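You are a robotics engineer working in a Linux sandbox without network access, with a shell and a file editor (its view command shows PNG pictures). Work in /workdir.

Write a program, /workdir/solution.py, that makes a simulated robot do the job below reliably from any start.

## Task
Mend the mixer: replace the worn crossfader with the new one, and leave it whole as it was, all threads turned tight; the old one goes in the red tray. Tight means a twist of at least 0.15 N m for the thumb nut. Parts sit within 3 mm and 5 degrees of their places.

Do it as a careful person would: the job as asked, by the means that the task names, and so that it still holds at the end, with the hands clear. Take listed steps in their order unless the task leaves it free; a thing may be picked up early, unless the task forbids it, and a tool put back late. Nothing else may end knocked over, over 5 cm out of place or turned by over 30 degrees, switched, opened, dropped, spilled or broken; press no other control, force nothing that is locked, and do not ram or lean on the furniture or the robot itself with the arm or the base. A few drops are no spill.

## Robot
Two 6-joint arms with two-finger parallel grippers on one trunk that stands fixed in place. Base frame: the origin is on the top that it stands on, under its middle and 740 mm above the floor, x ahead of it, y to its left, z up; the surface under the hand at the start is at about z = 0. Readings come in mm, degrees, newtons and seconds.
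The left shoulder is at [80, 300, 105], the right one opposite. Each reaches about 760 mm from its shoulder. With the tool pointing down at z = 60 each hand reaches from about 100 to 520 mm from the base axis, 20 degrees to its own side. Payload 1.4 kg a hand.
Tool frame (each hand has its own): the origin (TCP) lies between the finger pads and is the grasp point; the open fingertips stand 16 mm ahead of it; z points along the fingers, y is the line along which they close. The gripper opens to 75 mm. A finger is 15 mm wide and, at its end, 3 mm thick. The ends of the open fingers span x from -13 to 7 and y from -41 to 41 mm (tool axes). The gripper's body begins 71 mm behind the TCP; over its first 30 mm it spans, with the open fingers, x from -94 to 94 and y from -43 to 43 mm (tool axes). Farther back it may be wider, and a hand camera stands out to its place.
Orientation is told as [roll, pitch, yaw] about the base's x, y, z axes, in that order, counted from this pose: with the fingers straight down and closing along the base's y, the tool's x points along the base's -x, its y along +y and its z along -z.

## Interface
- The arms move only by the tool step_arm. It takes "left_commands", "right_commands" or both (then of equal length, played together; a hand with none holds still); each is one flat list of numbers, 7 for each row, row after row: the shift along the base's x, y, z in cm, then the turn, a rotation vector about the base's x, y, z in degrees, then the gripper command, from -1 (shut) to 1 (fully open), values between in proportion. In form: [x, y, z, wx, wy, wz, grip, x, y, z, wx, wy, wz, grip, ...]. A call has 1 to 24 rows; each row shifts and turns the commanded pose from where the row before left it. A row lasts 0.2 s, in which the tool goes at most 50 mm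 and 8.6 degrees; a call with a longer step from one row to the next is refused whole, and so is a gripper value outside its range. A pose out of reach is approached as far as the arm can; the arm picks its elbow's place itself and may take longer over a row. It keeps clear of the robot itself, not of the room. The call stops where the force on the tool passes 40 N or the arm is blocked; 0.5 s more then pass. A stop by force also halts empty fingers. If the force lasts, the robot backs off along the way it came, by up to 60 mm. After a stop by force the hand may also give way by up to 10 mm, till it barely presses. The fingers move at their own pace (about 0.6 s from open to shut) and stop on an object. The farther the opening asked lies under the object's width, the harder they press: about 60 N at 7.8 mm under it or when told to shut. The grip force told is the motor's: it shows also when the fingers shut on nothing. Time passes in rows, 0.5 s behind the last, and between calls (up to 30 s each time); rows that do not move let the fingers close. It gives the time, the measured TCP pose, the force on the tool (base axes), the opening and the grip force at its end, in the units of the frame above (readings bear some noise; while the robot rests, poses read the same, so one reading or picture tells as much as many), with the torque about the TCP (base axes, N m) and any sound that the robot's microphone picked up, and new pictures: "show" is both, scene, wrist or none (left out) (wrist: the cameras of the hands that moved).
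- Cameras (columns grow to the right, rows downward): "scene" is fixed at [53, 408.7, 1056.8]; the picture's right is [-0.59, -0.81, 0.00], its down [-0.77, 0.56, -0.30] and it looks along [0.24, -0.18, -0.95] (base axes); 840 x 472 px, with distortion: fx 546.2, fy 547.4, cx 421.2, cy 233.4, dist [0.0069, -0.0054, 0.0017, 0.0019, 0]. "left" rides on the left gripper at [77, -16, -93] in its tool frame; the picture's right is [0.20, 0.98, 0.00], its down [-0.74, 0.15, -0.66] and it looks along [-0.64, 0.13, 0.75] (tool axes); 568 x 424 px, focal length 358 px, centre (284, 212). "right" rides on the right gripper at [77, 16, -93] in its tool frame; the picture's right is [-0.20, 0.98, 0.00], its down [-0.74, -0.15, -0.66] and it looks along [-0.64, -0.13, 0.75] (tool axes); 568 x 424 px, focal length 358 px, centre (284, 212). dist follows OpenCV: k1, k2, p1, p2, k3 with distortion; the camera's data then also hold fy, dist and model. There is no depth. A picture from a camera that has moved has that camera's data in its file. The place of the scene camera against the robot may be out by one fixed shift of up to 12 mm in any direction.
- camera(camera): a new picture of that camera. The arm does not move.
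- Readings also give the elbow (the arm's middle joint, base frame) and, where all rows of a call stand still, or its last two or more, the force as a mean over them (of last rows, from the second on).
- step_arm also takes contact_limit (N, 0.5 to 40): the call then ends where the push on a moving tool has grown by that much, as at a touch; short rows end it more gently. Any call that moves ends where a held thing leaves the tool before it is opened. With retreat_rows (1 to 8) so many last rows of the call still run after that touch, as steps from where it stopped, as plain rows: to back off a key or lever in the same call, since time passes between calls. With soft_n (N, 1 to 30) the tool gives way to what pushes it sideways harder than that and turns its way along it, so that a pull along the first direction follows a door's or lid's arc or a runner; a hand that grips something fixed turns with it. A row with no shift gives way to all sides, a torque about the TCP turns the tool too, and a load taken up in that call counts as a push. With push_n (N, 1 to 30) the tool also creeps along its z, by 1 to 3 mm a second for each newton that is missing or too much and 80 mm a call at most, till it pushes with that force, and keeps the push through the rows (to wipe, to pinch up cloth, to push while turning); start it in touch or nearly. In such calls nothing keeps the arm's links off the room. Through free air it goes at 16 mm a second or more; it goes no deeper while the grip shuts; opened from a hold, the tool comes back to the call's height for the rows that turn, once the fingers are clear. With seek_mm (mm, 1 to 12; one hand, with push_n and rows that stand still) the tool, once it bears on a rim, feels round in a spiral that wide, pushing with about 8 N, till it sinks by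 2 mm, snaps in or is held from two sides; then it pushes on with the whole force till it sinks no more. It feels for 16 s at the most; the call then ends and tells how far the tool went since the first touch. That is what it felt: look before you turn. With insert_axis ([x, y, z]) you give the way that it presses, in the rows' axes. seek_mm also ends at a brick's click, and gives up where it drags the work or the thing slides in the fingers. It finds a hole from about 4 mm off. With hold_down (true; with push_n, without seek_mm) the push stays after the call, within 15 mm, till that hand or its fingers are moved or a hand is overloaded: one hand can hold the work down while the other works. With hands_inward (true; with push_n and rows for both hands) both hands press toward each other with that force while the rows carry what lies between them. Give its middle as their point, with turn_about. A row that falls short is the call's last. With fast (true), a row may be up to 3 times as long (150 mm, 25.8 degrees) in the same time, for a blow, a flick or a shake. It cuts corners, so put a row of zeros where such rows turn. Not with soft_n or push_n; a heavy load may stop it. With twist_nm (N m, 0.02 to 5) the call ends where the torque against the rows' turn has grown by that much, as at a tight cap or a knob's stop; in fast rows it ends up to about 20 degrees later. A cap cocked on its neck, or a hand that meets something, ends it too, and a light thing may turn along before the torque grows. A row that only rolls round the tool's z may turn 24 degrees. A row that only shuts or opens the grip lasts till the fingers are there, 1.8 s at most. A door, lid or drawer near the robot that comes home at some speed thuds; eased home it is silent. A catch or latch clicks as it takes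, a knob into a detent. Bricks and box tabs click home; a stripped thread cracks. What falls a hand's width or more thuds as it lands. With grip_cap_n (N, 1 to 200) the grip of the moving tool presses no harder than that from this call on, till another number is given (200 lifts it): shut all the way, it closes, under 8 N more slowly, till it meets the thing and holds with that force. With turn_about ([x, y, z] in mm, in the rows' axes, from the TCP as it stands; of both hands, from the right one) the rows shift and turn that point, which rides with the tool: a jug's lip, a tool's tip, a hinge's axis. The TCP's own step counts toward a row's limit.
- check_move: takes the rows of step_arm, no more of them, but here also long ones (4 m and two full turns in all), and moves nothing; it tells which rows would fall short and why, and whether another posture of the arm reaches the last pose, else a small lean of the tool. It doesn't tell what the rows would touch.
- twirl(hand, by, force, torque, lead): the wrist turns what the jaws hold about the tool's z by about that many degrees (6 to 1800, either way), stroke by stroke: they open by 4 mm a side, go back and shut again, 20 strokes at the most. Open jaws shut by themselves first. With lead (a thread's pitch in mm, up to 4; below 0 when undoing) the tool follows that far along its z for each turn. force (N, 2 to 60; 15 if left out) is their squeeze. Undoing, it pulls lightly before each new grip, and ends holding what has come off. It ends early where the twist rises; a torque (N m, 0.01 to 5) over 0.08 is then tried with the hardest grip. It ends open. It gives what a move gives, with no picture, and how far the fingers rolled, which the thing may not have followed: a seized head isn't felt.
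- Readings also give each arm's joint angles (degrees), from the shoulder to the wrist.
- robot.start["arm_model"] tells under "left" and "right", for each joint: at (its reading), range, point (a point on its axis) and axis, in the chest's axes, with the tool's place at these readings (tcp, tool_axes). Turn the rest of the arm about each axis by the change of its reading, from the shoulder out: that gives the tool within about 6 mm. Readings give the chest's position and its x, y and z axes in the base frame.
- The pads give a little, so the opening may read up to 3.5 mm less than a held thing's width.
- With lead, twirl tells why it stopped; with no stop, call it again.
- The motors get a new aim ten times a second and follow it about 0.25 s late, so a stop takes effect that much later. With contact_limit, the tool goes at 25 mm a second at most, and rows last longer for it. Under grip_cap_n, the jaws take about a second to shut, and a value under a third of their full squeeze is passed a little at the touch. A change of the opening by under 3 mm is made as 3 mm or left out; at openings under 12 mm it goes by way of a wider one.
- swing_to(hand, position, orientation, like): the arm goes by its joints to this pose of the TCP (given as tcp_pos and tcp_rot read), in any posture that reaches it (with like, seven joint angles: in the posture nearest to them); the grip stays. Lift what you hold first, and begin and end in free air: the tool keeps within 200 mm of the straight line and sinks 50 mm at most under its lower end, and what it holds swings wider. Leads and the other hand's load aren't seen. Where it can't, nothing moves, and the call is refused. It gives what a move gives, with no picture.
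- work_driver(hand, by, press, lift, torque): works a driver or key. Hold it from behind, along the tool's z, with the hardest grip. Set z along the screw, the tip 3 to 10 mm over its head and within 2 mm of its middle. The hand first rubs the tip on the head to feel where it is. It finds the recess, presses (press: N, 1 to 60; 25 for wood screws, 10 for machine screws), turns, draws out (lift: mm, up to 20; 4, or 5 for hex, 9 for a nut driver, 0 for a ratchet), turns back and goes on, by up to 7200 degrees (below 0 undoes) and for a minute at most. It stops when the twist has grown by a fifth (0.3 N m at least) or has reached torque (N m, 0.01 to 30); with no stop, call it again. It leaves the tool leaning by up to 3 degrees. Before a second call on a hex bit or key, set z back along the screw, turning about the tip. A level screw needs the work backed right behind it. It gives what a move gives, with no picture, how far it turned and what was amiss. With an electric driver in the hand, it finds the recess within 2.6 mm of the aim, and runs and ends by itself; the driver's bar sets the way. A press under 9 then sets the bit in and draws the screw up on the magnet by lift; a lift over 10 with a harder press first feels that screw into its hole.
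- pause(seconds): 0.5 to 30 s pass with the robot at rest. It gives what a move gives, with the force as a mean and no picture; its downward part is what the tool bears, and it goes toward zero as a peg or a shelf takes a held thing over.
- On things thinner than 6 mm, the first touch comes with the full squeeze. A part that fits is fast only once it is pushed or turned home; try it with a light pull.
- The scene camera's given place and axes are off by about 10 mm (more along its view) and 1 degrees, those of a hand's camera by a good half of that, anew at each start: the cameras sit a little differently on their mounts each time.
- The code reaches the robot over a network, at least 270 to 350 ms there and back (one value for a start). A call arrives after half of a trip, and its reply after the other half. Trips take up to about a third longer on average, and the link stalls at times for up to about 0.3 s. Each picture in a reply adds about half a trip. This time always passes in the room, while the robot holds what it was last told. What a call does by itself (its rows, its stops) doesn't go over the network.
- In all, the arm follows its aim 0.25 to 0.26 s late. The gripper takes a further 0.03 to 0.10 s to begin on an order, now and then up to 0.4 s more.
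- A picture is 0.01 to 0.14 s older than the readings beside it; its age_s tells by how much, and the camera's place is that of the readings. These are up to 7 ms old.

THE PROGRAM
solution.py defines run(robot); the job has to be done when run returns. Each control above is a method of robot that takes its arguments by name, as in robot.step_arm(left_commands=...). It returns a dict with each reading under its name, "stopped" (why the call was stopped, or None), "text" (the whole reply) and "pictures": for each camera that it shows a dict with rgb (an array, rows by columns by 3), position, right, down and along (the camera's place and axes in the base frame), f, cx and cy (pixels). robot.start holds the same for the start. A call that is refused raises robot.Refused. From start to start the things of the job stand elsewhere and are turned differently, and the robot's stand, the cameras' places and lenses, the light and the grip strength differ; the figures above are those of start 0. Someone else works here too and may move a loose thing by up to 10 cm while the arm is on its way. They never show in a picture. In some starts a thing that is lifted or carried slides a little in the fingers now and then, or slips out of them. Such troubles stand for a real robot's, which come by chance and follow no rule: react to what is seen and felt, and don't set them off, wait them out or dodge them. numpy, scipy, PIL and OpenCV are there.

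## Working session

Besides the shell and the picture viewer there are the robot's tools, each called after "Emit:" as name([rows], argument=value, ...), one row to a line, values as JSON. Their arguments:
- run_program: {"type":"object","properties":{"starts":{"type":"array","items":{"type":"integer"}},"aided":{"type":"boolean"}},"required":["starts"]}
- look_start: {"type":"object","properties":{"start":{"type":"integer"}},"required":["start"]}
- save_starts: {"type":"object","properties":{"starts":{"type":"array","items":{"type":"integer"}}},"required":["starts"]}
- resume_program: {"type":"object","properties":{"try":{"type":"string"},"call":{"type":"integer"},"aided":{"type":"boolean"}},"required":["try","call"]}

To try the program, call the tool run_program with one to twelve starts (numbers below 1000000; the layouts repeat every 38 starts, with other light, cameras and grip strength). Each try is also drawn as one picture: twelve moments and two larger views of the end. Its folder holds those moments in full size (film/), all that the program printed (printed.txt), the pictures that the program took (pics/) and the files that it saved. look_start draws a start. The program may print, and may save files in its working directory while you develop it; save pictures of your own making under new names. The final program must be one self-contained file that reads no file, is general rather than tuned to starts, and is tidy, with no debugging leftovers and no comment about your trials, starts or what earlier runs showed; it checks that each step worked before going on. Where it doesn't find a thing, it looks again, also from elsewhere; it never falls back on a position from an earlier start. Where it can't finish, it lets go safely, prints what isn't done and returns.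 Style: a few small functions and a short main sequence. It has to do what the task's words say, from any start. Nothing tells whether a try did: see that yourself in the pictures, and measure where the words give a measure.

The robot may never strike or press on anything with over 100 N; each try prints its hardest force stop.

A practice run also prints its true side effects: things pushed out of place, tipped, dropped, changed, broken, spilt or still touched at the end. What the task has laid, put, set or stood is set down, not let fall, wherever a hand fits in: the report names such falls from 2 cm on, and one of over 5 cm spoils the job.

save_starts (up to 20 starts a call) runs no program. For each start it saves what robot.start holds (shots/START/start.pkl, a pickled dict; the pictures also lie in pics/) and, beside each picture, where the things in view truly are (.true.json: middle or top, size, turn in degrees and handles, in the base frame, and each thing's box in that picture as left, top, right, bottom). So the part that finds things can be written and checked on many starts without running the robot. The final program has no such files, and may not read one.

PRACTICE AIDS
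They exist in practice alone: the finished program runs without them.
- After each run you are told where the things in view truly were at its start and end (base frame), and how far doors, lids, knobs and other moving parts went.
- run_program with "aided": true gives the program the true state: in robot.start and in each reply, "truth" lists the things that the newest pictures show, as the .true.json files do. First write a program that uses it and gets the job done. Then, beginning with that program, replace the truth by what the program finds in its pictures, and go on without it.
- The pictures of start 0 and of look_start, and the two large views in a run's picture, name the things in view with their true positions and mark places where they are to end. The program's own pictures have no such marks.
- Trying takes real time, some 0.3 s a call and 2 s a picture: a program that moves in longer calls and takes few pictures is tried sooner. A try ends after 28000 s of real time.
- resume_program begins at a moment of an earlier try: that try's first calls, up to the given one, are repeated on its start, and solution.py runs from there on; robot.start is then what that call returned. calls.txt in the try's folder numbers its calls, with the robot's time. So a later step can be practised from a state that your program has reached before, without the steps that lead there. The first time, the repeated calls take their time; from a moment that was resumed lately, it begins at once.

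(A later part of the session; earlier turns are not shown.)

```bash
cd /workdir && cat src/60_hand*
```

```text
# ---------------------------------------------------------------- taking and setting down

HOVER = 60
FIRM, CLOSE, NEAR, ROUGH = ((3, 3, 0.2, 0.4), 8), ((3, 3, 1, 1.5), 8), ((5, 4, 2, 4), 20), ((15, 10, 3, 4), 44)


def hand_points(gap):
    """Points on the outside of the hand and wrist, in the tool's frame; the first four are its tips."""
    fingers_side = np.linspace([(x, gap / 2 + 3, 16) for x in (-6.5, 6.8)], [(x, gap / 2 + 25, -66) for x in (-78, 6.8)], 5)
    body = [(side * x, y, -71) for side in (-1, 1) for x, y in ((94, 14), (94, 43), (63, 43), (32, 43))]
    wrist = [(100, 35, -115), (-85, 35, -170), (0, 35, -170), (-44, 35, -250)]
    side = np.r_[fingers_side.reshape(-1, 3), body, wrist]
    return np.stack([side, side * (1, -1, 1)], 1).reshape(-1, 3)


class Hand:
    """Plans grips and routes for one arm, measures things with its camera and knows what it holds."""

    def __init__(self, arm, bench, mixer):
        self.arm, self.bench, self.mixer = arm, bench, mixer
        self.held = self.grip = self.as_taken = self.in_hand = self.helper = None
        self.barred, self.shunned, self.vain_looks = [], [], 0

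    def place_of(self, thing):
        if thing is self.held:
            return self.arm.tool @ self.in_hand
        return self.mixer.place @ pose(z=thing.raised) @ thing.seat if thing in self.mixer.parts else thing.place

    def seats(self, thing):
        return Site(np.array([thing.seat @ pose(yaw=turn) for turn in thing.turns]), 0, self.mixer)

    def spots(self, thing, rest=UPRIGHT, skipped=None):
        """The places on the mat for a thing; those in the room that the face plate will need count less."""
        plate = self.mixer.plate
        site = self.bench.spots(thing, rest, self.arm.base, apply(self.mixer.place, (0, -75, 0)), skipped)
        kept = thing is not plate and plate in self.mixer.parts and self.best(plate, self.spots(plate, skipped=thing))
        if kept:
            site.bonus[:] -= np.interp(outside(apply(site.places, thing.points), kept[1], plate.size).min(-1), (15, 25, 50), (120, 40, 0))
        return site

    def site_of(self, thing):
        if thing in self.mixer.parts:
            return Site(thing.seat[None], 0, self.mixer)
        host = self.bench.under(thing)
        place = inv(host.place) @ thing.place if host else thing.place if thing.askew else thing.levelled
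        return Site(place[None], 0, host)

    def tools(self, thing, site, grip):
        """The hand's poses for a grip at a site's places; for a nut on its stud, all through a stroke."""
        turns = np.linspace(0, -grip.stroke, 4) if site.host is self.mixer and grip.stroke else [0]
        places = site.host.levelled @ site.places if site.host else site.places
        return np.array([places @ pose(yaw=turn) @ grip.pose for turn in turns])

    def rate(self, thing, site, grip):
        """How well the hand can hold a thing with this grip at a site's places; -inf where it can't."""
        tools = self.tools(thing, site, grip)
        slack = [self.arm.slack(pose(z=lift) @ tools) for lift in (0, 20, 45, 75)]
        reach = np.min([*slack[0], *slack[1], slack[2][0] + 4 if site.host else slack[1][0]], 0) - 2
        usable = (reach > 0) & (tools[0, :, 2, 2] < -0.66) & (self.arm.off_mast(tools[0]) > 60)
        for barred in self.barred:
            usable &= norm(apply(tools[[0, -1]], np.eye(3) * 100) - apply(barred, np.eye(3) * 100), axis=-1).max((0, 2)) > 15
        points = apply(tools[:, usable], hand_points(grip.opening))
        comfort = np.minimum(self.bench.comfort(points, [thing, site.host]), 2 * self.bench.room(points[..., 16:, :], [thing]) - 8)
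        comfort = np.where(points[..., 4:, 2].min(-1) < 6, -1, comfort + 3 * (grip.play < Grip.play))
        crowding = np.interp(self.bench.room(points, self.bench.things), (0, 70), (25, 0))
        if not site.host:
            crowding += np.interp(self.bench.least(self.bench.open, points), (-20, 50), (25, 0))
        scores = np.full(len(usable), -np.inf)
        scores[usable] = np.where(comfort > 0, comfort - crowding, -np.inf).min(0)
        scores += np.interp(reach, (0, 5, 25), (0, 15, 18)) + np.clip(slack[2][0], -6, 0) + np.clip(slack[3][0], -3, 3) + site.bonus - 0.25 * grip.lean
        scores -= 8 * sum(norm(tools[0, :, :2, 3] - point, axis=-1) < 70 for point in self.shunned)
        if site.host is self.mixer:
            scores -= 0.06 * norm(apply(tools, [(-130, 0, 0)])[..., 0, :2] - self.mixer.place[:2, 3], axis=-1).mean(0)
        return scores

    def cramping(self, thing, grip):
        """What it costs that the mixer hides a loose small part from the camera, or that its fittings are near the fingers."""
        place = inv(self.mixer.place) @ thing.place
        place[2, 3] += 61 * (self.bench.under(thing) is self.mixer) - apply(place, thing.points)[:, 2].min()
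        sight = np.linspace(apply(place, thing.points).mean(0), (place @ grip.pose @ self.arm.mount)[:3, 3], 30)
        points = apply(place @ grip.pose, hand_points(grip.opening))
        room = self.mixer.off_fittings(np.linspace(points[:4], points[4:8], 5))
        hidden = outside(sight, UPRIGHT, (220, 300, 60)).min() < 0
        return np.inf if hidden or room < 1 else np.interp(room, (1, 8), (15, 0))

    def ease(self, thing, grip):
        """How well the hand can take a thing from where it is."""
        score = self.rate(thing, self.site_of(thing), grip)[0] - grip.cost
        return score - self.cramping(thing, grip) if score > -np.inf and thing.small and thing in self.bench.things else score

    def before(self, thing, site, later):
        """A site whose places also count by how well the thing can go on from them to a later one."""
        site, later = site.thinned(3000), later.thinned(1500)
        bonus = np.full(len(site.places), -np.inf)
        for grip in thing.grips_at(site.places[0]) if len(bonus) else ():
            onward = self.rate(thing, later, grip).max(initial=-np.inf) if grip.lean < 40 and grip.cost < 25 else -np.inf
            if onward > -np.inf:
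                bonus = np.maximum(bonus, onward + self.rate(thing, site, grip))
        return Site(site.places[bonus > -np.inf], bonus[bonus > -np.inf], None)

    def best(self, thing, site):
        """The grip and the place of a site that suit each other best, or None."""
        if thing is self.held:
            ways = [(0, self.grip)]
        else:
            ways = [(self.ease(thing, grip), grip) for grip in site.grips or thing.grips_at(self.place_of(thing))]
        best, limit = (-np.inf, None), 46 + np.max(site.bonus, initial=-99)
        for score, grip in sorted(ways, key=lambda way: -way[0]):
            if score + limit - 0.25 * grip.lean > best[0] + 1 and len(site.places):
                scores = score + self.rate(thing, site, grip)
                best = max(best, (scores.max(), (grip, site.places[scores.argmax()])), key=lambda option: option[0])
        return best[1]

    def gets_to(self, thing, site, grip):
        """Whether the arm gets to a grip at a site, and a broad thing with it; the grip is barred there if not."""
        tools, load = self.tools(thing, site, grip)[:, 0], apply(inv(grip.pose), thing.points)
        passes = thing is not self.mixer.plate or self.ways(self.place_of(thing) @ grip.pose, tools[0], load)
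        if passes and self.route(self.above(tools[0], HOVER), tools):
            return True
        self.barred.append(tools[[0, -1], None])
        return False

    def choose(self, thing, site):
        """The best grip and place that the arm gets to, or None."""
        for _ in range(50):
            choice = self.best(thing, site)
            if choice is None:
                return None
            grip, goal = choice[0], Site(choice[1][None], 0, site.host)
            if (thing is self.held or self.gets_to(thing, self.site_of(thing), grip)) and self.gets_to(thing, goal, grip):
                return choice
        return None

    def plan(self, thing, site):
        choice = self.choose(thing, site)
        if choice is None:
            raise Trouble(f"there is no way to move the {thing.name}")
        return choice

    def above(self, tool, height):
        """The pose that far over another, or as far over it as the arm reaches."""
        options = [pose(z=lift) @ tool for lift in np.arange(height, 0, -5)]
        return next((option for option in options if self.arm.slack(option) > 2), tool)

    def climb(self, tool, points, height):
        """Two poses that lift the points over a height: straight up, then by the shoulder."""
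        top = high = self.above(tool, height - apply(tool, points)[:, 2].min())
        for lift in range(2, 30, 2):
            if apply(high, points)[:, 2].min() < height - 2:
                high = self.arm.tool_at(self.arm.posture(top) - (0, lift, 0, 0, 0, 0))
        return [top, high]

    def ways(self, start, goal, load):
        """Ways between two poses over everything on the bench, the best first; none knocks the load on the robot.

        They swing round the arm's foot at some radius. A broad load may be rolled, and swung past the ends.
        """
        arm, ways, points = self.arm, [], np.r_[hand_points(self.arm.opening), load]
        rolls, overruns = ((0, 20, -20, 40, -40), (0, 15)) if np.ptp(load, axis=0).max() > 100 else ([0], [0])
        swings = arm.posture([start, goal])[:, 0]
        for height in (108, 145):
            first, last = self.climb(start, points, height), self.climb(goal, points, height)[::-1]
            for radius, roll, overrun in [(None, 0, 0), *product((120, 145, 175, 230), rolls, overruns)]:
                ends = swings + overrun * np.sign(swings - swings.mean())
                stops = first + [arm.lookout(swing, radius) @ pose(yaw=roll) for swing in ends if radius] + last
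                path = np.array([stops[0]] + [step for a, b in zip(stops, stops[1:]) for step in arm.swept(a, b)])
                off_arm = norm(apply(inv(arm.base) @ path, load)[..., :2], axis=-1).min(-1) - 60
                off_robot = np.minimum(off_arm, self.bench.room(apply(path, load), self.bench.things))
                comfort = np.min([self.bench.comfort(apply(path, points)), off_arm, arm.off_mast(path) - 105], 0)
                if off_robot.min() > min(8, *off_robot[[0, -1]] - 3):
                    ways.append((comfort.min() + comfort.mean() + 0.5 * comfort.clip(max=0).sum() - 0.1 * len(path), [*path, goal]))
        return [path for _, path in sorted(ways, key=lambda way: -way[0])]

    def route(self, goal, onward=()):
        """The best way to a pose that the robot's body allows, or None."""
        load = apply(self.in_hand, self.held.points) if self.held else np.zeros((1, 3))
        return next((path for path in self.ways(self.arm.tool, goal, load)[:12] if self.arm.reaches(path, onward)), None)

    def get_free(self):
        """Takes a joint off its end, and the hand so far off the robot's body that it can rise."""
        self.arm.free_joints()
        here, points = self.arm.tool, hand_points(self.arm.opening)
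        rings = [[pose(*shift) @ here for shift in circle(0, 0, 8, across, 8)] for across in (30, 60, 90)]
        options = [here] + [tool for ring in rings for tool in sorted(ring, key=lambda tool: -self.bench.room(apply(tool, points)))]
        free = next((tool for tool in options if self.arm.slack(tool) > 0 and self.arm.reaches([tool], [self.above(tool, 100)])), here)
        if free is not here:
            self.arm.follow([free], pace=8)

    def travel(self, goal):
        """Goes to a pose, and ends with a picture; where the arm falls short, it plans anew from there."""
        for tries_left in (2, 1, 0):
            path = self.route(goal)
            if path is None:
                raise Trouble("the robot's body is in the way")
            try:
                return self.arm.follow(path, look=True, settle=True)
            except Trouble:
                if self.arm.hitch is not FELL_SHORT or not tries_left:
                    raise
                self.get_free()

    @property
    def resting(self):
        return not self.held and norm(self.arm.tool - self.arm.lookout(0)) < 15

    def rest(self):
        if not self.resting:
            self.travel(self.arm.lookout(0))

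    def surroundings(self, skipped, sought=False):
        """The shapes and places of the things that may hide a thing; what it lies on only counts while it is sought."""
        host = skipped in self.bench.things and not sought and self.bench.under(skipped)
        things = [thing for thing in [*self.bench.things, self.held] if thing not in (None, skipped, host)]
        return [(thing.shape, self.place_of(thing)) for thing in things]

    def track(self, thing, scope=CLOSE, least=0.2):
        """Measures a loose thing, or the mixer around a part's seat, close to where it was; a small thing keeps its level."""
        subject, centre = (thing, UPRIGHT) if thing in self.bench.things else (self.mixer, thing.seat)
        doubt = np.multiply(scope[0], (1, 0.03 if subject.small else 1, 1, 1))
        place, score = measure(self.arm.view(), subject, subject.place, doubt, self.surroundings(subject), scope[1], centre)
        if score > least:
            subject.place = place
        return score > least

    def may_lie(self, thing, place):
        """Whether a thing can be at a place. A small part is not mistaken for another one, or for a rib or a knob."""
        points, others = apply(place, thing.points), [other for other in self.bench.things if other is not thing]
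        moved = np.inf if thing.lost else norm((place - thing.place)[:2, 3])
        if thing.small:
            x, y, z = apply(inv(self.mixer.place), points.mean(0))
            twins = [other for other in others + self.mixer.parts if other.small]
            if any(norm((place - self.place_of(twin))[:2, 3]) < (14 if thing.lost else min(moved, 38)) for twin in twins):
                return False
            if abs(x) < 110 and abs(y) < 150:
                return 50 < z < 88 and (thing.lost or moved < 15)
        on_mat = abs(points[:, 2].min()) < 30 and self.bench.least(self.bench.mat, points[:, None]).max() > 0
        return moved < 25 + thing.size.max() or on_mat or any(other.distance(points).min() < 10 for other in others)

    def proof_needed(self, thing, place):
        """The score that a sighting needs. A lost part has to show clearly at first, most of all on the glossy mixer."""
        if not self.may_lie(thing, place):
            return np.inf
        if not (thing.lost and thing.small) or norm(apply(place, thing.points).mean(0) - thing.middle) < 15:
            return 0.2
        looks, scores = ((12, 24), (0.45, 0.27)) if place[2, 3] > 40 else ((0, 5), (0.36, 0.22))
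        return np.interp(self.vain_looks, looks, scores)

    def refresh(self, view):
        """Measures anew all that shows in a view, so that none of it is taken for a lost part."""
        for thing in self.bench.things:
            if not thing.lost and view.inside(view.pixels(apply(thing.place, thing.points))).any():
                place, score = home_in(view, thing, thing.place, self.surroundings(thing))
                thing.place = place if score else thing.place

    def locate(self, thing, from_here=True):
        """Finds a loose thing again, from here or else from elsewhere."""
        old = thing.place
        for count, view in enumerate(self.views_of(old[:3, 3], from_here)):
            thing.lost |= count > 2 and thing.seat is not None
            if thing.lost and thing.small:
                self.refresh(view)
            place = find([view], thing, self.surroundings(thing, thing.lost), partial(self.proof_needed, thing))
            if place is not None:
                turns = thing.turns if abs(place[2, 2]) > 0.9 else [0]
                thing.place = min((place @ pose(yaw=turn) for turn in turns), key=lambda new: norm(new[:3, :3] - old[:3, :3]))
                return
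            self.vain_looks += 1
        raise Trouble(f"the {thing.name} is not to be seen")

    def views_of(self, point, from_here):
        """Views from here, from around a point, and then from all round the arm's foot."""
        if from_here:
            yield self.arm.view()
        self.arm.opening = self.arm.opening if self.held else 75
        swing, radius = self.arm.bearing(point)
        around = [(np.degrees(aside / radius), radius - nearer) for nearer, aside in ((110, 0), (170, 60), (170, -60), (50, 70), (50, -70))]
        for turn, reach in around + [(side * turn, reach) for side in (1, -1) for turn in (30, 65, 100) for reach in (120, 270)]:
            lookout = self.arm.lookout(swing + turn, np.clip(reach, 120, 290))
            clear = self.bench.least(self.bench.open, apply(lookout, hand_points(75))) > 0
            path = (clear or reach <= 120 or (turn, reach) in around) and self.route(lookout)
            if path:
                self.arm.follow(path, look=True, settle=True)
                yield self.arm.view()

    def inspect(self):
        """Measures how the held thing sits in the fingers, whose shadow hides what is printed on it."""
        view, shape = self.arm.view(), (self.held.body or self.held.shape).at(self.as_taken)
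        others = view.hand + self.surroundings(self.held)
        for search, least in ((0, 0.4), (30, 0.5)):
            place, quality = fit(view, shape, self.arm.tool, self.held.slip, others, search, 100)
            if quality > least:
                self.in_hand = inv(self.arm.tool) @ place @ self.as_taken
                return

    def deepen(self, depth):
        """Takes note that the held thing hangs that much lower than it seemed to, on the same line of sight."""
        sight = self.in_hand[:3, 3] - self.arm.mount[:3, 3]
        self.as_taken = self.in_hand = pose(*sight * depth / -(self.arm.tool[2, :3] @ sight)) @ self.in_hand

    def confirm(self, thing):
        """Measures a loose thing or a part's seat anew; tells whether it is about where it was."""
        subject = thing if thing in self.bench.things else self.mixer
        old, tool = subject.place, self.arm.tool
        if subject is not self.mixer or not self.track(thing, ROUGH, 0.35):
            self.locate(subject)
        change = step_between(old, subject.place)
        return norm(change[:2]) < 20 and norm(change[3:]) < 15 and norm(self.arm.tool - tool) < 2

    def hover(self, thing, tool, height=HOVER):
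        """Brings the hand over a pose on a thing; tells whether the thing is about where it was."""
        self.travel(self.above(self.place_of(thing) @ tool, height))
        return self.confirm(thing)

    def reaches_for(self, thing, site):
        """Brings the open hand over a thing that is to go to a site; tells whether the thing lies as it was thought to."""
        self.grip = self.plan(thing, site)[0]
        self.arm.opening = self.grip.opening
        return self.hover(thing, self.grip.pose) and (not thing.lost or self.ease(thing, self.grip) > -np.inf)

    def approach(self, thing, site):
        if not any(self.reaches_for(thing, site) for _ in range(4)):
            raise Trouble(f"the {thing.name} is never where it was")
        return self.grip

    def feel_level(self, thing, grip):
        """Touches the mat on both sides of a small thing, to learn how far from the camera it was seen.

        The hand is never quite level, so one finger touches a little early.
        """
        sight = apply(thing.place, (0, 0, 10)) - (self.arm.tool @ self.arm.mount)[:3, 3]
        self.arm.follow([pose(z=18) @ thing.place @ grip], settle=True, pace=12)
        if not self.push(-5, 70, lambda lag: lag > 8):
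            raise Trouble(f"there is nothing under the {thing.name}")
        level = apply(self.arm.tool, hand_points(self.arm.opening)[:4])[:, 2].min() - 1.3
        thing.place = pose(*sight * (level - thing.level) / sight[2]) @ thing.place
        self.arm.relax(-6)

    def close_in(self, thing, grip, height=25):
        """Brings the open fingers around a thing, from a height, till they get no closer."""
        misses = [np.inf]
        for back in (height, 0, 0, 0, 0):
            self.arm.follow([self.place_of(thing) @ grip @ pose(z=-back)], look=True, settle=True, pace=12)
            if not self.track(thing, NEAR if back else CLOSE):
                raise Trouble(f"the {thing.name} is not where it was")
            miss = step_between(self.arm.tool, self.place_of(thing) @ grip)
            misses.append(norm(miss[:3]))
            if (misses[-1] < 1.3 and norm(miss[3:]) < 2) or (len(misses) > 3 and 0.8 * misses[-2] < misses[-1] < 4):
                break
        if min(misses[-2:]) > 4:
            raise Trouble(f"the fingers do not get around the {thing.name}")

    def shut(self, thing, grip):
        """Shuts the fingers, which square the thing up and centre it between them."""
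        offset = to_twist(inv(self.arm.tool) @ self.place_of(thing) @ grip.pose)
        self.grip, self.as_taken = grip, to_pose(offset * (1, 0, 1, 0, 1, 0)) @ inv(grip.pose)
        self.arm.set_opening(0, grip_cap_n=200)
        if not self.grips_it():
            raise Trouble(f"the fingers missed the {thing.name}")

    def grips_it(self):
        gap = self.arm.read("finger_gap")
        return self.arm.opening == 0 and gap > 4 and abs(gap - self.grip.width) < self.grip.leeway

    def hold(self, thing):
        (self.mixer.parts if thing in self.mixer.parts else self.bench.things).remove(thing)
        self.held, self.in_hand, thing.lost, self.vain_looks = thing, self.as_taken, False, 0

    def pick_up(self, thing, site):
        self.take(thing, self.approach(thing, site))

    def take(self, thing, grip):
        if thing.small:
            self.feel_level(thing, grip.pose)
        self.close_in(thing, grip.pose, 8 if thing.small else 25)
        self.shut(thing, grip)
        self.hold(thing)
        self.arm.follow([self.above(self.arm.tool, 45 + thing.sag)], pace=10)

    def push(self, step, most, done):
        """Moves the aim up or down in steps, with the hand kept straight, till done(lag); tells if so."""
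        arm, start = self.arm, self.arm.tool
        for aim in np.arange(step, np.sign(step) * (most + 1), step):
            ran = arm.play([np.r_[0, 0, step, np.clip(0.8 * step_between(arm.tool, start)[3:], -1, 1)]])
            if done(0 if arm.hitch is FELL_SHORT else abs(aim - (arm.tool[2, 3] - start[2, 3]))):
                return True
            if not ran:
                raise Trouble(arm.hitch)
        return False

    def let_go(self, seated=False):
        """Opens the fingers, rises and takes a picture."""
        if self.held:
            self.held.place = self.place_of(self.held)
            (self.mixer.parts if seated else self.bench.things).append(self.held)
            self.held = None
        if self.arm.opening == 0:
            self.arm.set_opening(max(self.grip.width, self.arm.read("finger_gap")) + self.grip.play)
        self.arm.follow([self.above(self.arm.tool, 50)], look=True, pace=12)

    def carry(self, site):
        """Brings the held thing over the best of a site's places, and gives that place."""
        for _ in range(4):
            place, old = self.plan(self.held, site)[1], site.frame
            self.travel(self.above(old @ place @ inv(self.in_hand), 50))
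            self.inspect()
            if not site.host or self.held is self.mixer.plate or self.confirm(self.held if site.host is self.mixer else site.host):
                return place
        raise Trouble(f"the {site.host.name} is never where it was")

    def lower(self):
        """Lets the held thing down till something bears it, lets go, and looks how it lies."""
        thing = self.held
        if not self.push(-5, 160, lambda lag: lag > 8 + thing.sag):
            raise Trouble(f"there is nothing under the {thing.name}")
        self.arm.relax(3 + thing.sag)
        self.let_go()
        thing.place = pose(z=thing.level) @ thing.levelled
        self.locate(thing)

    def set_down(self, site):
        place = self.carry(site)
        self.arm.follow([self.above(site.frame @ place @ inv(self.in_hand), 18 + self.held.sag)], settle=True, pace=12)
        self.lower()

    def put_aside(self):
        """Sets the held thing down on the mat, or right here if the arm gets to no free place."""
        self.held.place = self.place_of(self.held)
        site = self.spots(self.held, self.held.rest)
        if self.choose(self.held, site):
            return self.set_down(site)
        self.lower()

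    def distrust(self, thing):
        """Makes the last grip dearer, and those that close along the same line, and the place of the hand."""
        self.shunned.append(self.arm.tool[:2, 3])
        for grip in [*thing.grips, *thing.side_grips, *thing.rescue_grips] if self.grip else ():
            grip.cost += 3 * (grip is self.grip) + 3 * (abs(grip.pose[:3, 1] @ self.grip.pose[:3, 1]) > 0.9)

    def recover(self, thing):
        """Gets clear after a step went wrong; puts down what the fingers hold, or else looks for the thing."""
        self.arm.relax()
        self.get_free()
        if self.held and self.grips_it():
            self.arm.follow([self.above(self.arm.tool, 30)], pace=8)
            return self.put_aside()
        fell = thing is self.held
        thing.lost |= fell
        self.let_go()
        if thing in self.bench.things:
            self.locate(thing, from_here=fell)
```

```bash
cd /workdir && cat src/70_job* src/80_main*
```

```text
# ---------------------------------------------------------------- the steps of the job

THREAD, PITCH, CLEAR = 6.2, 1, 4


def face_handily(hand, thing, tipped):
    """Of the like poses of a thing that is upside down, takes the one from which it is tipped best."""
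    site, turns = hand.site_of(thing), np.array([pose(yaw=turn) for turn in thing.turns])
    site = site._replace(places=site.places @ turns)
    ways = [grip for grip in thing.side_grips if (tipped @ grip.pose)[2, 2] < -0.66]
    thing.place = thing.place @ turns[np.max([hand.rate(thing, site, grip) for grip in ways], 0).argmax()]


def ways_to_stand(hand, thing):
    """Pairs of a hand and a site: to roll a part one face on toward upright, or else to lay it handier for that."""
    goal, rest = hand.spots(thing, rolled(thing.size, 0 if stands(thing.place) else thing.short, on_end(thing.place))), thing.rest
    goal = goal if thing.small else hand.before(thing, goal, hand.seats(thing))
    if thing.place[2, 2] < -0.9:
        side, tipped = rolled(thing.size, 90), rolled(thing.size, 90 + thing.short)
        lying = hand.before(thing, hand.spots(thing, side), goal)
        goal = lying._replace(places=lying.places @ inv(side) @ tipped)
        face_handily(hand, thing, tipped)
    yield hand, goal
    handy = hand.before(thing, hand.spots(thing, rest), goal)
    yield from ((hand, handy), (hand.helper, goal), (hand.helper, handy))
    yield hand.helper, hand.helper.spots(thing, rest)
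    for worker in (hand, hand.helper) if thing.small else ():
        yield worker, worker.spots(thing, rest).thinned(3000)._replace(grips=thing.rescue_grips)


def way_to_stand(hand, thing, eager):
    """The first way that gives an easy grip; an eager hand takes any grip."""
    best, enough = (-np.inf, None), -np.inf if eager else 12
    for rank, (worker, site) in enumerate(ways_to_stand(hand, thing)):
        if worker.best(thing, site):
            worker.helper.rest()
            choice = worker.choose(thing, site)
            score = min(worker.ease(thing, choice[0]), 15) - 3 * rank if choice else -np.inf
            best = max(best, (score, (worker, site)), key=lambda way: way[0])
        if best[0] > enough - 3 * rank:
            break
    if best[1] is None:
        raise Trouble(f"there is no way to move the {thing.name}")
    return best[1]


def stand_up(hand, part):
    """Sees to it that a loose part stands on the mat, where the hand can take it to its seat."""
    moved = False
    for _ in range(10):
        if stands(part.place) and not (part.askew or hand.bench.under(part)):
            hand.helper.rest()
            if hand.choose(part, hand.seats(part)):
                return
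            for one in (hand, hand.helper):
                one.shunned += [part.place[:2, 3]] * 3
        worker, site = way_to_stand(hand, part, eager=moved)
        worker.helper.rest()
        if worker.reaches_for(part, site):
            worker.take(part, worker.grip)
            worker.set_down(site)
            moved = True
    raise Trouble(f"the {part.name} does not stand")


def pull_out(hand, part, site):
    """Pulls a cap or the crossfader out of its seat and sets it down."""
    grip = hand.approach(part, site)
    hand.close_in(part, grip.pose)
    hand.shut(part, grip)
    start = hand.arm.tool[2, 3]
    if not (hand.push(8, 88, lambda lag: hand.arm.tool[2, 3] > start + 12) and hand.grips_it()):
        raise Trouble(f"the {part.name} does not come off")
    hand.hold(part)
    hand.set_down(site)


def pull_off(hand, part):
    if part in hand.mixer.parts:
        pull_out(hand, part, hand.spots(part))
    stand_up(hand, part)


def stroke(start, end, lead=0):
    """The steps of the screw motion from one pose to another, with a rise along the thread added."""
    share = expm(logm(end @ inv(start)).real / 18)
    path = [pose(z=lead * k / 18) @ np.linalg.matrix_power(share, k) @ start for k in range(19)]
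    return steps_along(path)


def stroke_ends(hand, nut, grip):
    """Finds the aims for the clockwise and the other end of a stroke, and leaves the hand at the first."""
    far = pose(yaw=-grip.stroke) @ grip.pose
    hand.close_in(nut, grip.pose)
    near, hand.as_taken = hand.arm.aim, inv(grip.pose)
    if not any(hand.hover(nut, far, 30) for _ in range(3)):
        raise Trouble("the mixer is never where it was")
    hand.close_in(nut, far, 15)
    return hand.arm.aim, near


def unscrew(hand, nut):
    arm, site = hand.arm, hand.spots(nut)
    if nut in hand.mixer.parts:
        grip = hand.approach(nut, site)
        start, end = stroke_ends(hand, nut, grip)
        for count in range(1, 14 * 360 // grip.stroke):
            arm.opening, lead = 0, min(PITCH * grip.stroke / 360, THREAD - nut.raised)
            arm.run([STILL] + stroke(start, end, lead), grip_cap_n=200)
            nut.raised += lead
            if not hand.grips_it():
                raise Trouble(f"the fingers lost the {nut.name}")
            if nut.raised > THREAD - 0.01 and count % 2:
                if arm.rise(14) > 8:
                    break
                arm.rise(-14)
            arm.opening = grip.opening
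            arm.run([STILL] + stroke(end, start))
        else:
            raise Trouble(f"the {nut.name} does not come off")
        hand.hold(nut)
        hand.set_down(site)
    stand_up(hand, nut)


def lift_off(hand, plate):
    site = hand.spots(plate)
    if plate in hand.mixer.parts:
        hand.pick_up(plate, site)
        hand.set_down(site)
    stand_up(hand, plate)


def misfit(hand, part, seat):
    """How far each of a part's points is from where it belongs."""
    return apply(inv(hand.mixer.place @ seat) @ hand.place_of(part), part.points) - part.points


def align(hand, seat, heights):
    """Holds a part right over a seat, unless it already rests on something."""
    part, too_high = hand.held, 0
    for height in heights:
        hand.arm.follow([hand.mixer.place @ seat @ pose(z=height) @ inv(hand.in_hand)], look=True, settle=True, pace=12)
        hand.track(part, *((FIRM, 0.45) if part is hand.mixer.plate else ()))
        hand.inspect()
        miss = misfit(hand, part, seat) - (0, 0, part.entry)
        too_high += miss[:, 2].min() > 1.5
        if (np.abs(miss[:, :2]).max() < 0.6 and np.abs(miss[:, 2]).max() < 2) or too_high > 1:
            return


def sinks(hand, seat, depth):
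    """Lets the held part down, circling where it would first catch; tells whether it went in.

    The height at which a small part is caught tells better than a picture how low it hangs.
    """
    arm, part = hand.arm, hand.held
    spiral = [pose(yaw=45 * k) @ pose(3.5 * np.sin(np.pi * k / 20)) @ pose(yaw=-45 * k) for k in range(21)]
    arm.rise(-8, pace=2)
    arm.run(steps_along(spiral))
    arm.rise(4 - depth - part.sag, pace=3)
    left = misfit(hand, part, seat)
    x, y, height = left.mean(0)
    if height < part.entry - depth + 5 and np.ptp(left[:, 2]) < 10 and np.hypot(x, y) < 8:
        return True
    if part.small:
        hand.deepen(np.clip(height - (part.entry - CLEAR), -2, 5))
    arm.rise(4 + depth + part.sag)
    return False


def lower_into_seat(hand, part, depth):
    """Takes a part and lets it down onto its seat, trying a little aside where it catches."""
    site = hand.seats(part)
    hand.pick_up(part, site)
    seat = hand.carry(site)
    align(hand, seat, [part.entry + 15])
    ahead = heading(inv(hand.mixer.place @ seat) @ hand.arm.tool)
    for aside, turn in [(0, 0)] * 2 + [(2.2, turn) for turn in (0, 180, 60, 240, 120, 300)] + [(4, 0), (4, 180)]:
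        align(hand, seat @ pose(*apply(pose(yaw=ahead + turn), (aside, 0, 0))), [part.entry] * 4)
        if sinks(hand, seat, depth):
            return
    raise Trouble(f"the {part.name} does not go onto its seat")


def press_on(hand, part):
    """Presses a part home, after a new grip has let it settle straight on its seat."""
    arm = hand.arm
    stand_up(hand, part)
    arm.sounds = ""
    lower_into_seat(hand, part, part.entry - 1)
    for most in (45, 80):
        arm.relax(3)
        arm.set_opening(hand.grip.width + 8)
        arm.set_opening(0)
        if hand.push(-5, most, lambda lag: "snap" in arm.sounds):
            arm.relax()
            return hand.let_go(seated=True)
    raise Trouble(f"the {part.name} does not click home")


def lay_on(hand, plate):
    """The plate hides its seat, so the empty hand measures the seat first, from where it will hold the plate."""
    stand_up(hand, plate)
    grip = hand.plan(plate, hand.seats(plate))[0]
    hand.arm.opening, grip.cost = grip.opening, grip.cost - 6
    if not any(hand.hover(hand.mixer, plate.seat @ grip.pose) for _ in range(3)):
        raise Trouble("the mixer is never where it was")
    for _ in range(2):
        hand.arm.follow([hand.mixer.place @ plate.seat @ pose(z=plate.entry) @ grip.pose], look=True, settle=True, pace=12)
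        hand.track(hand.mixer, NEAR)
    lower_into_seat(hand, plate, plate.entry)
    hand.arm.relax(plate.sag)
    hand.let_go()
    if not hand.track(plate, ROUGH) or misfit(hand, plate, plate.seat)[:, 2].max() > 5:
        raise Trouble(f"the {plate.name} does not lie flat")
    hand.bench.things.remove(plate)
    hand.mixer.parts.append(plate)


def tighten(hand, idle):
    """Turns the gripped nut on in small steps; tells whether the twist rose well over 0.15 N m."""
    arm, credit = hand.arm, 0
    centre = (arm.tool @ inv(hand.grip.pose))[:3, 3]
    for _ in range(12):
        step = step_between(arm.tool, pose(*centre, yaw=-3) @ pose(*-centre) @ arm.tool)
        arm.run([step, STILL, STILL])
        credit += max(arm.read("torque")[2] - idle - 0.15, 0)
        if credit > 0.25:
            arm.run([-step])
            return True
    return False


def run_down(hand, nut, grip, idle):
    """Turns a nut on with a light grip till it meets resistance; idle gathers the twists read before that."""
    arm, (end, start) = hand.arm, stroke_ends(hand, nut, grip)
    while nut.raised > -3:
        arm.run([STILL] + stroke(end, start))
        arm.opening, lead, before = 0, np.clip(nut.raised, 0, PITCH * grip.stroke / 360), arm.tool
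        ran = arm.play([STILL] + stroke(start, end, -lead) + [STILL] * 2, grip_cap_n=25, twist_nm=0.2)
        nut.raised += PITCH * heading(arm.tool @ inv(before)) / 360
        if arm.read("finger_gap") < grip.width - 6:
            hand.hold(nut)
            raise Trouble(f"the {nut.name} is not on its stud")
        if not ran or arm.read("torque")[2] > np.median(idle) + 0.15:
            return True
        idle.append(arm.read("torque")[2])
        arm.opening = grip.opening
    return False


def screw_on(hand, nut):
    """Sets a nut on its stud and turns it tight; one that binds early or never does is taken off again."""
    if nut not in hand.mixer.parts:
        stand_up(hand, nut)
        lower_into_seat(hand, nut, nut.entry - THREAD)
        nut.raised = THREAD
        hand.let_go(seated=True)
    idle = [0.05]
    for _ in range(4):
        grip = hand.approach(nut, hand.seats(nut))
        if not run_down(hand, nut, grip, idle):
            break
        hand.shut(nut, grip)
        tight = tighten(hand, np.median(idle))
        hand.let_go()
        if tight and nut.raised < 2:
            nut.raised = 0
            return
        if tight:
            break
    nut.raised = np.clip(nut.raised, 0, THREAD)
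    unscrew(hand, nut)
    raise Trouble(f"the {nut.name} does not get tight")


# ---------------------------------------------------------------- the job

def discover(robot, arms, views, thing):
    """Finds a thing in the views so far, or else in more of them."""
    for swings in ((), (60, 20, 0), (100, -20, 0)):
        if swings:
            views += [view for arm in arms for view in arm.scan(swings)] + [scene_view(robot)]
        thing.place = find(views, thing)
        if thing.place is not None:
            return thing
    raise Trouble(f"the {thing.name} is not to be seen")


def scene_view(robot):
    return View(robot.camera(camera="scene")["pictures"]["scene"])


def survey(robot):
    """Looks round with all cameras; gives the hand that is to work, the tray and the new crossfader."""
    arms, views = [Arm(robot, "left"), Arm(robot, "right")], [View(robot.start["pictures"]["scene"])]
    for arm in arms:
        own = [arm.view(), *arm.scan((0, 80, 40))]
        arm.calibrate(own)
        views += own
    views.append(scene_view(robot))
    mixer = discover(robot, arms, views, Mixer())
    plate = apply(mixer.place, (0, -90, 0))
    arm, idle = sorted(arms, key=lambda arm: arm.bearing(plate)[1])
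    views += idle.scan([0]) + arm.scan(range(155, -120, -20))
    views.append(scene_view(robot))
    tray = discover(robot, arms, views, red_tray())
    fader = discover(robot, arms, views, crossfader("new crossfader", BLUE, BLUE))
    things = [mixer, tray, fader]
    hand, helper = (Hand(a, Bench(views, things, robot_parts(a, b)), mixer) for a, b in ((arm, idle), (idle, arm)))
    hand.helper, helper.helper = helper, hand
    swing, radius = arm.bearing(plate)
    hand.travel(arm.lookout(swing, np.clip(radius - 90, 120, 290)))
    hand.locate(mixer)
    return hand, tray, fader


def in_tray(part, tray):
    corners = apply(part.place, part.points) * (1, 1, 0) + (0, 0, tray.middle[2])
    return not (part.lost or part.askew) and tray.distance(corners).max() < 0


def scrap(hand, fader, tray):
    """Pulls the worn crossfader out and sets it down along the middle of the tray."""
    places = np.array([pose(x, 0, 4, yaw=yaw) for x in (-15, 0, 15) for yaw in range(0, 360, 15)])
    bonus = 10 * np.abs(places[:, 0, 0]) - 0.3 * np.abs(places[:, 0, 3])
    if fader in hand.mixer.parts:
        pull_out(hand, fader, Site(places, bonus, tray))
    elif not in_tray(fader, tray):
        site = Site(places @ fader.rest, bonus, tray)
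        hand.pick_up(fader, site)
        hand.set_down(site)
    if not in_tray(fader, tray):
        raise Trouble(f"the {fader.name} is not in the tray")


def steps_of_job(mixer, tray, new_fader):
    return [(stand_up, new_fader),
            *((pull_off, part) for part in mixer.caps),
            *((unscrew, part) for part in mixer.nuts),
            (lift_off, mixer.plate),
            (scrap, mixer.fader, tray),
            (press_on, new_fader),
            (lay_on, mixer.plate),
            *((screw_on, part) for part in mixer.nuts),
            *((press_on, part) for part in mixer.caps)]


def describe(step, part, *_):
    return f"{step.__name__.replace('_', ' ')} the {part.name}"


def works(action, *arguments):
    """Runs an action, and tells what went wrong if it did not work."""
    try:
        action(*arguments)
    except Trouble as trouble:
        print(f"Trouble: {trouble}.")
        return False
    return True


def attempt(hand, step, part, *more):
    """Tries a step a few times, with the hands freed after each try that fails."""
    for _ in range(8):
        if works(step, hand, part, *more):
            return True
        worker = max(hand, hand.helper, key=lambda one: one.arm.reply["time"])
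        worker.distrust(part)
        if not any(works(worker.recover, part) for _ in range(3)):
            return False
    return False


def run(robot):
    try:
        hand, tray, new_fader = survey(robot)
    except Trouble as trouble:
        return print(f"Nothing is done: {trouble}.")
    steps = steps_of_job(hand.mixer, tray, new_fader)
    while steps and attempt(hand, *steps[0]):
        steps.pop(0)
    works(hand.rest)
    works(hand.helper.rest)
    print(f"Not done: {', '.join(describe(*step) for step in steps)}." if steps else "The mixer is mended.")
```

```bash
cd /workdir && cat src/40_arm* src/55_bench*
```

```text
# ---------------------------------------------------------------- the arms

SHOULDER, UPPER_ARM, FOREARM, WRIST_LINK, HAND = (20, 0, 105), 264, 252.2, 75, (44, 0, 164)
SHAKE = np.array([-0.5, 0.5, -0.5, 1, -1, -1])
MAST, STILL = np.array([-40, -5]), np.zeros(6)
FELL_SHORT = "a pose is out of reach"


class Arm:
    """An arm's reach, readings and moves. A posture lists its joints' angles from the base out."""

    def __init__(self, robot, side):
        self.robot, self.side, self.reply, self.opening, self.sounds = robot, side, robot.start, 75, ""
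        foot = np.add(robot.start["arm_model"][side]["point"][0], robot.start["chest position"])
        self.base = pose(*foot[:2])
        self.inward = -np.sign(foot[1])
        swing = sorted((173 * self.inward, -148 * self.inward))
        self.limits = np.array([swing, (-88, 118), (10, 161), (-74, 101.5), (-88, 88), (-118, 118)]).T
        self.mount = inv(self.tool) @ camera_pose(robot.start["pictures"][side])
        self.aim, self.droop, self.residue, self.hitch = self.tool, STILL, STILL, None

    def read(self, name):
        return self.reply[f"{self.side}_{name}"]

    @property
    def tool(self):
        return pose(*self.read("tcp_pos"), *self.read("tcp_rot")) @ DOWN

    def tool_at(self, posture):
        swing, shoulder, elbow, wrist, sway, roll = posture
        return (self.base @ pose(yaw=swing) @ pose(*SHOULDER, pitch=shoulder) @ pose(z=UPPER_ARM, pitch=elbow)
                @ pose(z=FOREARM, pitch=wrist) @ pose(z=WRIST_LINK, roll=sway) @ pose(yaw=roll) @ pose(*HAND))

    def posture(self, tools):
        wrists = inv(self.base) @ np.asarray(tools) @ inv(pose(*HAND))
        x, y, z = np.moveaxis(wrists[..., :3, 3], -1, 0)
        swing = np.arctan2(y, x)
        cos, sin = np.cos(swing)[..., None], np.sin(swing)[..., None]
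        outward = cos * wrists[..., 0, :3] + sin * wrists[..., 1, :3]
        across = cos * wrists[..., 1, :3] - sin * wrists[..., 0, :3]
        pitch = np.arctan2(outward[..., 2], wrists[..., 2, 2]) % (2 * np.pi)
        far = np.hypot(x, y) - SHOULDER[0] - WRIST_LINK * np.sin(pitch)
        high = z - SHOULDER[2] - WRIST_LINK * np.cos(pitch)
        elbow = np.arccos(np.clip((far ** 2 + high ** 2 - UPPER_ARM ** 2 - FOREARM ** 2) / (2 * UPPER_ARM * FOREARM), -1, 1))
        shoulder = np.arctan2(far, high) - np.arctan2(FOREARM * np.sin(elbow), UPPER_ARM + FOREARM * np.cos(elbow))
        sway, roll = np.arcsin(np.clip(-across[..., 2], -1, 1)), np.arctan2(across[..., 0], across[..., 1])
        return np.degrees(np.stack([swing, shoulder, elbow, pitch - shoulder - elbow, sway, roll], -1))

    def slack(self, tools):
        """How many degrees the joints have to spare at these poses; below 0 they are out of reach."""
        posture = self.posture(tools)
        return np.minimum(posture - self.limits[0], self.limits[1] - posture).min(-1)

    def off_mast(self, tools):
        """How far the forearm stays from the camera's mast at these poses."""
        wrists = (tools @ inv(pose(*HAND)))[..., :3, 3]
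        wrists, mast = ((points[..., :2] - self.base[:2, 3]) @ (1, 1j) for points in (wrists, MAST))
        return np.abs(mast - wrists * np.clip((mast / wrists).real, 0, 1))

    def commands(self, steps):
        rows = [np.r_[step[:3] / 10, step[3:], self.opening / 37.5 - 1] for step in steps]
        return {f"{self.side}_commands": np.ravel(rows).tolist()}

    def reaches(self, path, onward=()):
        """Whether the rest of the robot lets the arm follow a path and go on through a few more poses."""
        picks = np.unique(np.linspace(0, len(path) - 1, 24 - len(onward)).round().astype(int))
        steps = steps_along([self.tool, *np.array(path)[picks], *onward])
        try:
            return "would meet" not in self.robot.check_move(**self.commands(steps))["text"]
        except self.robot.Refused:
            return True

    def play(self, steps, look=False, **options):
        """Runs steps of shift and turn; tells whether they ran to their end.

        Rows count in tenths of a mm and of a degree, so what rounding leaves over is carried on.
        """
        sums = self.residue + np.cumsum(steps, 0)
        steps, self.residue = np.diff(sums.round(1), axis=0, prepend=0), sums[-1] - sums[-1].round(1)
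        for first in range(0, len(steps), 24):
            part, show = steps[first:first + 24], "wrist" if look and first + 24 >= len(steps) else "none"
            try:
                self.reply = self.robot.step_arm(**self.commands(part), show=show, **options)
            except self.robot.Refused as refusal:
                raise Trouble(f"a move was refused ({refusal})")
            self.sounds += str(self.reply.get("heard"))
            self.hitch = self.reply["stopped"] or ("out of reach" in self.reply["text"] and FELL_SHORT)
            self.aim = self.tool if self.hitch else reduce(stepped, part, self.aim)
            if self.hitch:
                return False
        return True

    def run(self, steps, look=False, **options):
        if not self.play(steps, look, **options):
            raise Trouble(self.hitch)

    def relax(self, lower=0):
        """Takes the aim back to where the tool is, or a little lower, so that it hardly presses."""
        self.play(split(step_between(self.aim, pose(z=-lower) @ stepped(self.tool, self.droop)), 8))

    def free_joints(self):
        """Takes a joint that is stuck at its end off it, by one small turn about the fingertips."""
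        if self.slack(self.aim) < 0.5:
            turns = 5 * np.r_[np.eye(6)[3:], -np.eye(6)[3:]]
            self.play([max(turns, key=lambda turn: self.slack(stepped(self.aim, turn)))])

    def aims(self, postures):
        return [self.tool_at(posture) for posture in np.clip(postures, self.limits[0] + 0.5, self.limits[1] - 0.5)]

    def follow(self, path, look=False, settle=False, pace=35):
        """Moves through poses; settle ends with a fading shake, which takes the joints' friction out."""
        postures = self.posture(path) + self.posture(self.aim) - self.posture(self.tool)
        steps = [row for step in steps_along([self.aim, *self.aims(postures)]) for row in split(step, pace)]
        if settle:
            shares = np.r_[0, np.linspace(1, 0, 9) * (-1) ** np.arange(9)]
            steps += steps_along(self.aims(postures[-1] + np.outer(shares, SHAKE)))
        self.run(steps + [STILL] * look, look)
        if settle:
            self.droop = step_between(self.tool, self.aim)

    def rise(self, height, pace=6):
        """Moves the aim up or down; tells how far the tool followed."""
        before = self.tool[2, 3]
        self.run(split(np.r_[0, 0, height, 0, 0, 0], pace))
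        return self.tool[2, 3] - before

    def set_opening(self, opening, **options):
        self.opening = min(opening, 75)
        self.play([STILL], **options)

    def swept(self, start, goal):
        """The poses on the way from one pose to another when all joints turn evenly."""
        first, last = self.posture([start, goal])
        count = int(np.abs(last - first).max() / 5) + 2
        return [self.tool_at(posture) for posture in np.linspace(first, last, count)[1:]]

    def bearing(self, point):
        x, y, _ = apply(inv(self.base), point)
        return np.degrees(np.arctan2(y, x)), np.hypot(x, y)

    def lookout(self, swing, radius=120):
        """A high pose near the arm's foot, with the camera looking outward."""
        return self.base @ pose(yaw=np.clip(swing, *self.limits[:, 0] * 0.95)) @ pose(radius, 0, 150) @ DOWN

    def scan(self, swings):
        """The views from lookouts at these swings toward the other arm."""
        views = []
        for swing in swings:
            self.follow(self.swept(self.tool, self.lookout(swing * self.inward)), look=True)
            views.append(self.view())
        return views

    def view(self):
        if self.side not in self.reply["pictures"]:
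            self.play([STILL], look=True)
        hand = fingers(self.read("finger_gap")) + PALM
        return View(self.reply["pictures"][self.side], self.tool @ self.mount, [(hand, self.tool)])

    def calibrate(self, views):
        """Corrects the camera's mount by the open fingers, which stand out in the mean of these views."""
        mean = View({**self.robot.start["pictures"][self.side], "rgb": np.mean([v.rgb for v in views], 0)}, self.mount)
        trials = [fit(mean, fingers(75), pose(4 * k, 0, -5 * k), (5, 5, 5, 0.3, 0.3, 0.3), search=30) for k in (-1, 0, 1)]
        self.mount = inv(max(trials, key=lambda trial: trial[1])[0]) @ self.mount
        for view in views:
            view.camera = view.hand[0][1] @ self.mount


def split(step, pace):
    count = int(max(norm(step[:3]) / pace, norm(step[3:]) / 8)) + 1
    return [step / count] * count


# ---------------------------------------------------------------- room on the bench

class Site(namedtuple("Site", "places bonus host grips", defaults=[()])):
    """Places to choose from, in the frame of the thing that hosts them, if any; and grips, if not the usual ones."""

    @property
    def frame(self):
        return self.host.place if self.host else UPRIGHT

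    def thinned(self, most):
        if len(self.places) <= most:
            return self
        kept = np.random.default_rng(0).permutation(len(self.places))[:most]
        return self._replace(places=self.places[kept], bonus=self.bonus[kept])


def robot_parts(arm, other):
    """What one arm has to keep clear of: the camera's mast, its own foot and the other arm at rest."""
    mast = [Thing("mast", size, place=pose(*MAST)) for size in ((100, 100, 70), (50, 50, 800))]
    return mast + [Thing("foot", (80, 80, 135), place=arm.base), Thing("arm", (260, 120, 600), place=other.base @ pose(70))]


class Bench:
    """Where the mat is free, and how far points are from what is known or may be in the way."""
    CORNER, CELL, COUNT = np.array([-600, -900]), 5, 360

    def __init__(self, views, things, fixtures):
        self.things, self.fixtures = things, fixtures
        known = [(thing.shape, thing.place) for thing in things]
        across, along = np.meshgrid(*[np.arange(self.COUNT) * self.CELL] * 2)
        self.cells = np.dstack([across + self.CORNER[0], along + self.CORNER[1], 0 * across])
        tally = np.zeros(across.shape)
        for view in views:
            ahead = apply(inv(view.camera), self.cells)[..., 2] > 0
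            weight = 1 / (1 + (norm(self.cells[..., :2] - view.camera[:2, 3], axis=-1) / 250) ** 4) if view.hand else 0.04
            votes = np.maximum(view.votes(MAT, known), view.deep_shadow - np.float32(1))
            tally += ahead * weight * view.overhead(votes, pose(*self.CORNER), self.CELL, self.COUNT)
        under_part = np.min([thing.distance(self.cells) for thing in things if thing.seat is not None], 0) < 45
        mat = (cv2.medianBlur((tally > 0.05).astype(np.uint8), 3) > 0) | under_part
        beside = self.room(self.cells[..., None, :])
        self.mat, self.open = self.depth(mat), self.depth(mat | (beside < 50) | ((beside < 150) & (tally > -0.05)))

    def depth(self, region):
        """How far each cell lies inside a region; below 0 outside it."""
        inside, outside = (cv2.distanceTransform(part.astype(np.uint8), cv2.DIST_L2, 5) for part in (region, ~region))
        return (inside - outside) * self.CELL

    def least(self, chart, points):
        cells = np.clip((points[..., :2] - self.CORNER) / self.CELL + 0.5, 0, self.COUNT - 1).astype(int)
        return chart[cells[..., 1], cells[..., 0]].min(-1)

    def room(self, points, skipped=()):
        return np.min([thing.distance(points).min(-1) for thing in self.things + self.fixtures if thing not in skipped], 0)

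    def comfort(self, points, skipped=()):
        """Up to 25 for sets of points well clear of everything; below 0 where they may touch."""
        room = np.minimum(self.room(points, skipped) - 5, 25)
        return np.minimum(room, 5) + np.clip(room - 5, 0, 20) * 0.5 * (1 + np.clip(self.least(self.open, points) / 30, -1, 1))

    def under(self, thing):
        """The known thing that a thing lies or leans on, or None."""
        points = (thing.middle + 0.8 * (apply(thing.place, thing.points) - thing.middle)) * (1, 1, 0)
        hosts = [other for other in self.things if other is not thing and not other.small and other.size[1] >= thing.size[1]]
        return next((other for other in hosts if other.distance(points + (0, 0, other.middle[2])).min() < -2), None)

    def spots(self, thing, rest, base, near, skipped):
        """The places on the mat around an arm's base at which a thing would lie well, best near a point.

        There is little room for the hand beside the mast, and for a broad thing to pass it.
        """
        cells = self.cells[::4, ::4][self.mat[::4, ::4] > thing.size.min() / 2 + 12]
        cells = cells[norm(cells - base[:3, 3], axis=1) < 480 + thing.size.max() / 3]
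        places = np.tile([pose(yaw=yaw) @ rest for yaw in range(0, 360, 15)], (len(cells), 1, 1, 1))
        places[..., :3, 3] += cells[:, None]
        places = places[self.least(self.mat, apply(places, thing.points)) > 0]
        points = apply(places, thing.points)
        margin = np.minimum(self.least(self.mat, points), self.room(points, [thing, skipped]) - 10)
        offsets = (places[:, :2, 3] - base[:2, 3]) @ (1, 1j)
        swings = np.abs(np.angle(offsets / ((near[:2] - base[:2, 3]) @ (1, 1j)), deg=True))
        handy = np.interp(np.abs(offsets), (100, 200, 380, 480), (0, 10, 10, 2)) - np.interp(swings, (50, 180), (0, 25))
        handy -= np.interp(norm(places[:, :2, 3] - MAST, axis=1) + thing.size[0] / 2, (170, 220), (40, 0))
        handy -= np.interp(places[:, 0, 3], (0, 100), (thing.size[1] / 2, 0))
        bonus = np.interp(margin, (0, 10, 35), (-30, 10, 35)) + handy - 0.03 * norm(places[:, :2, 3] - near[:2], axis=1)
        return Site(places[margin > 0], bonus[margin > 0], None)
```

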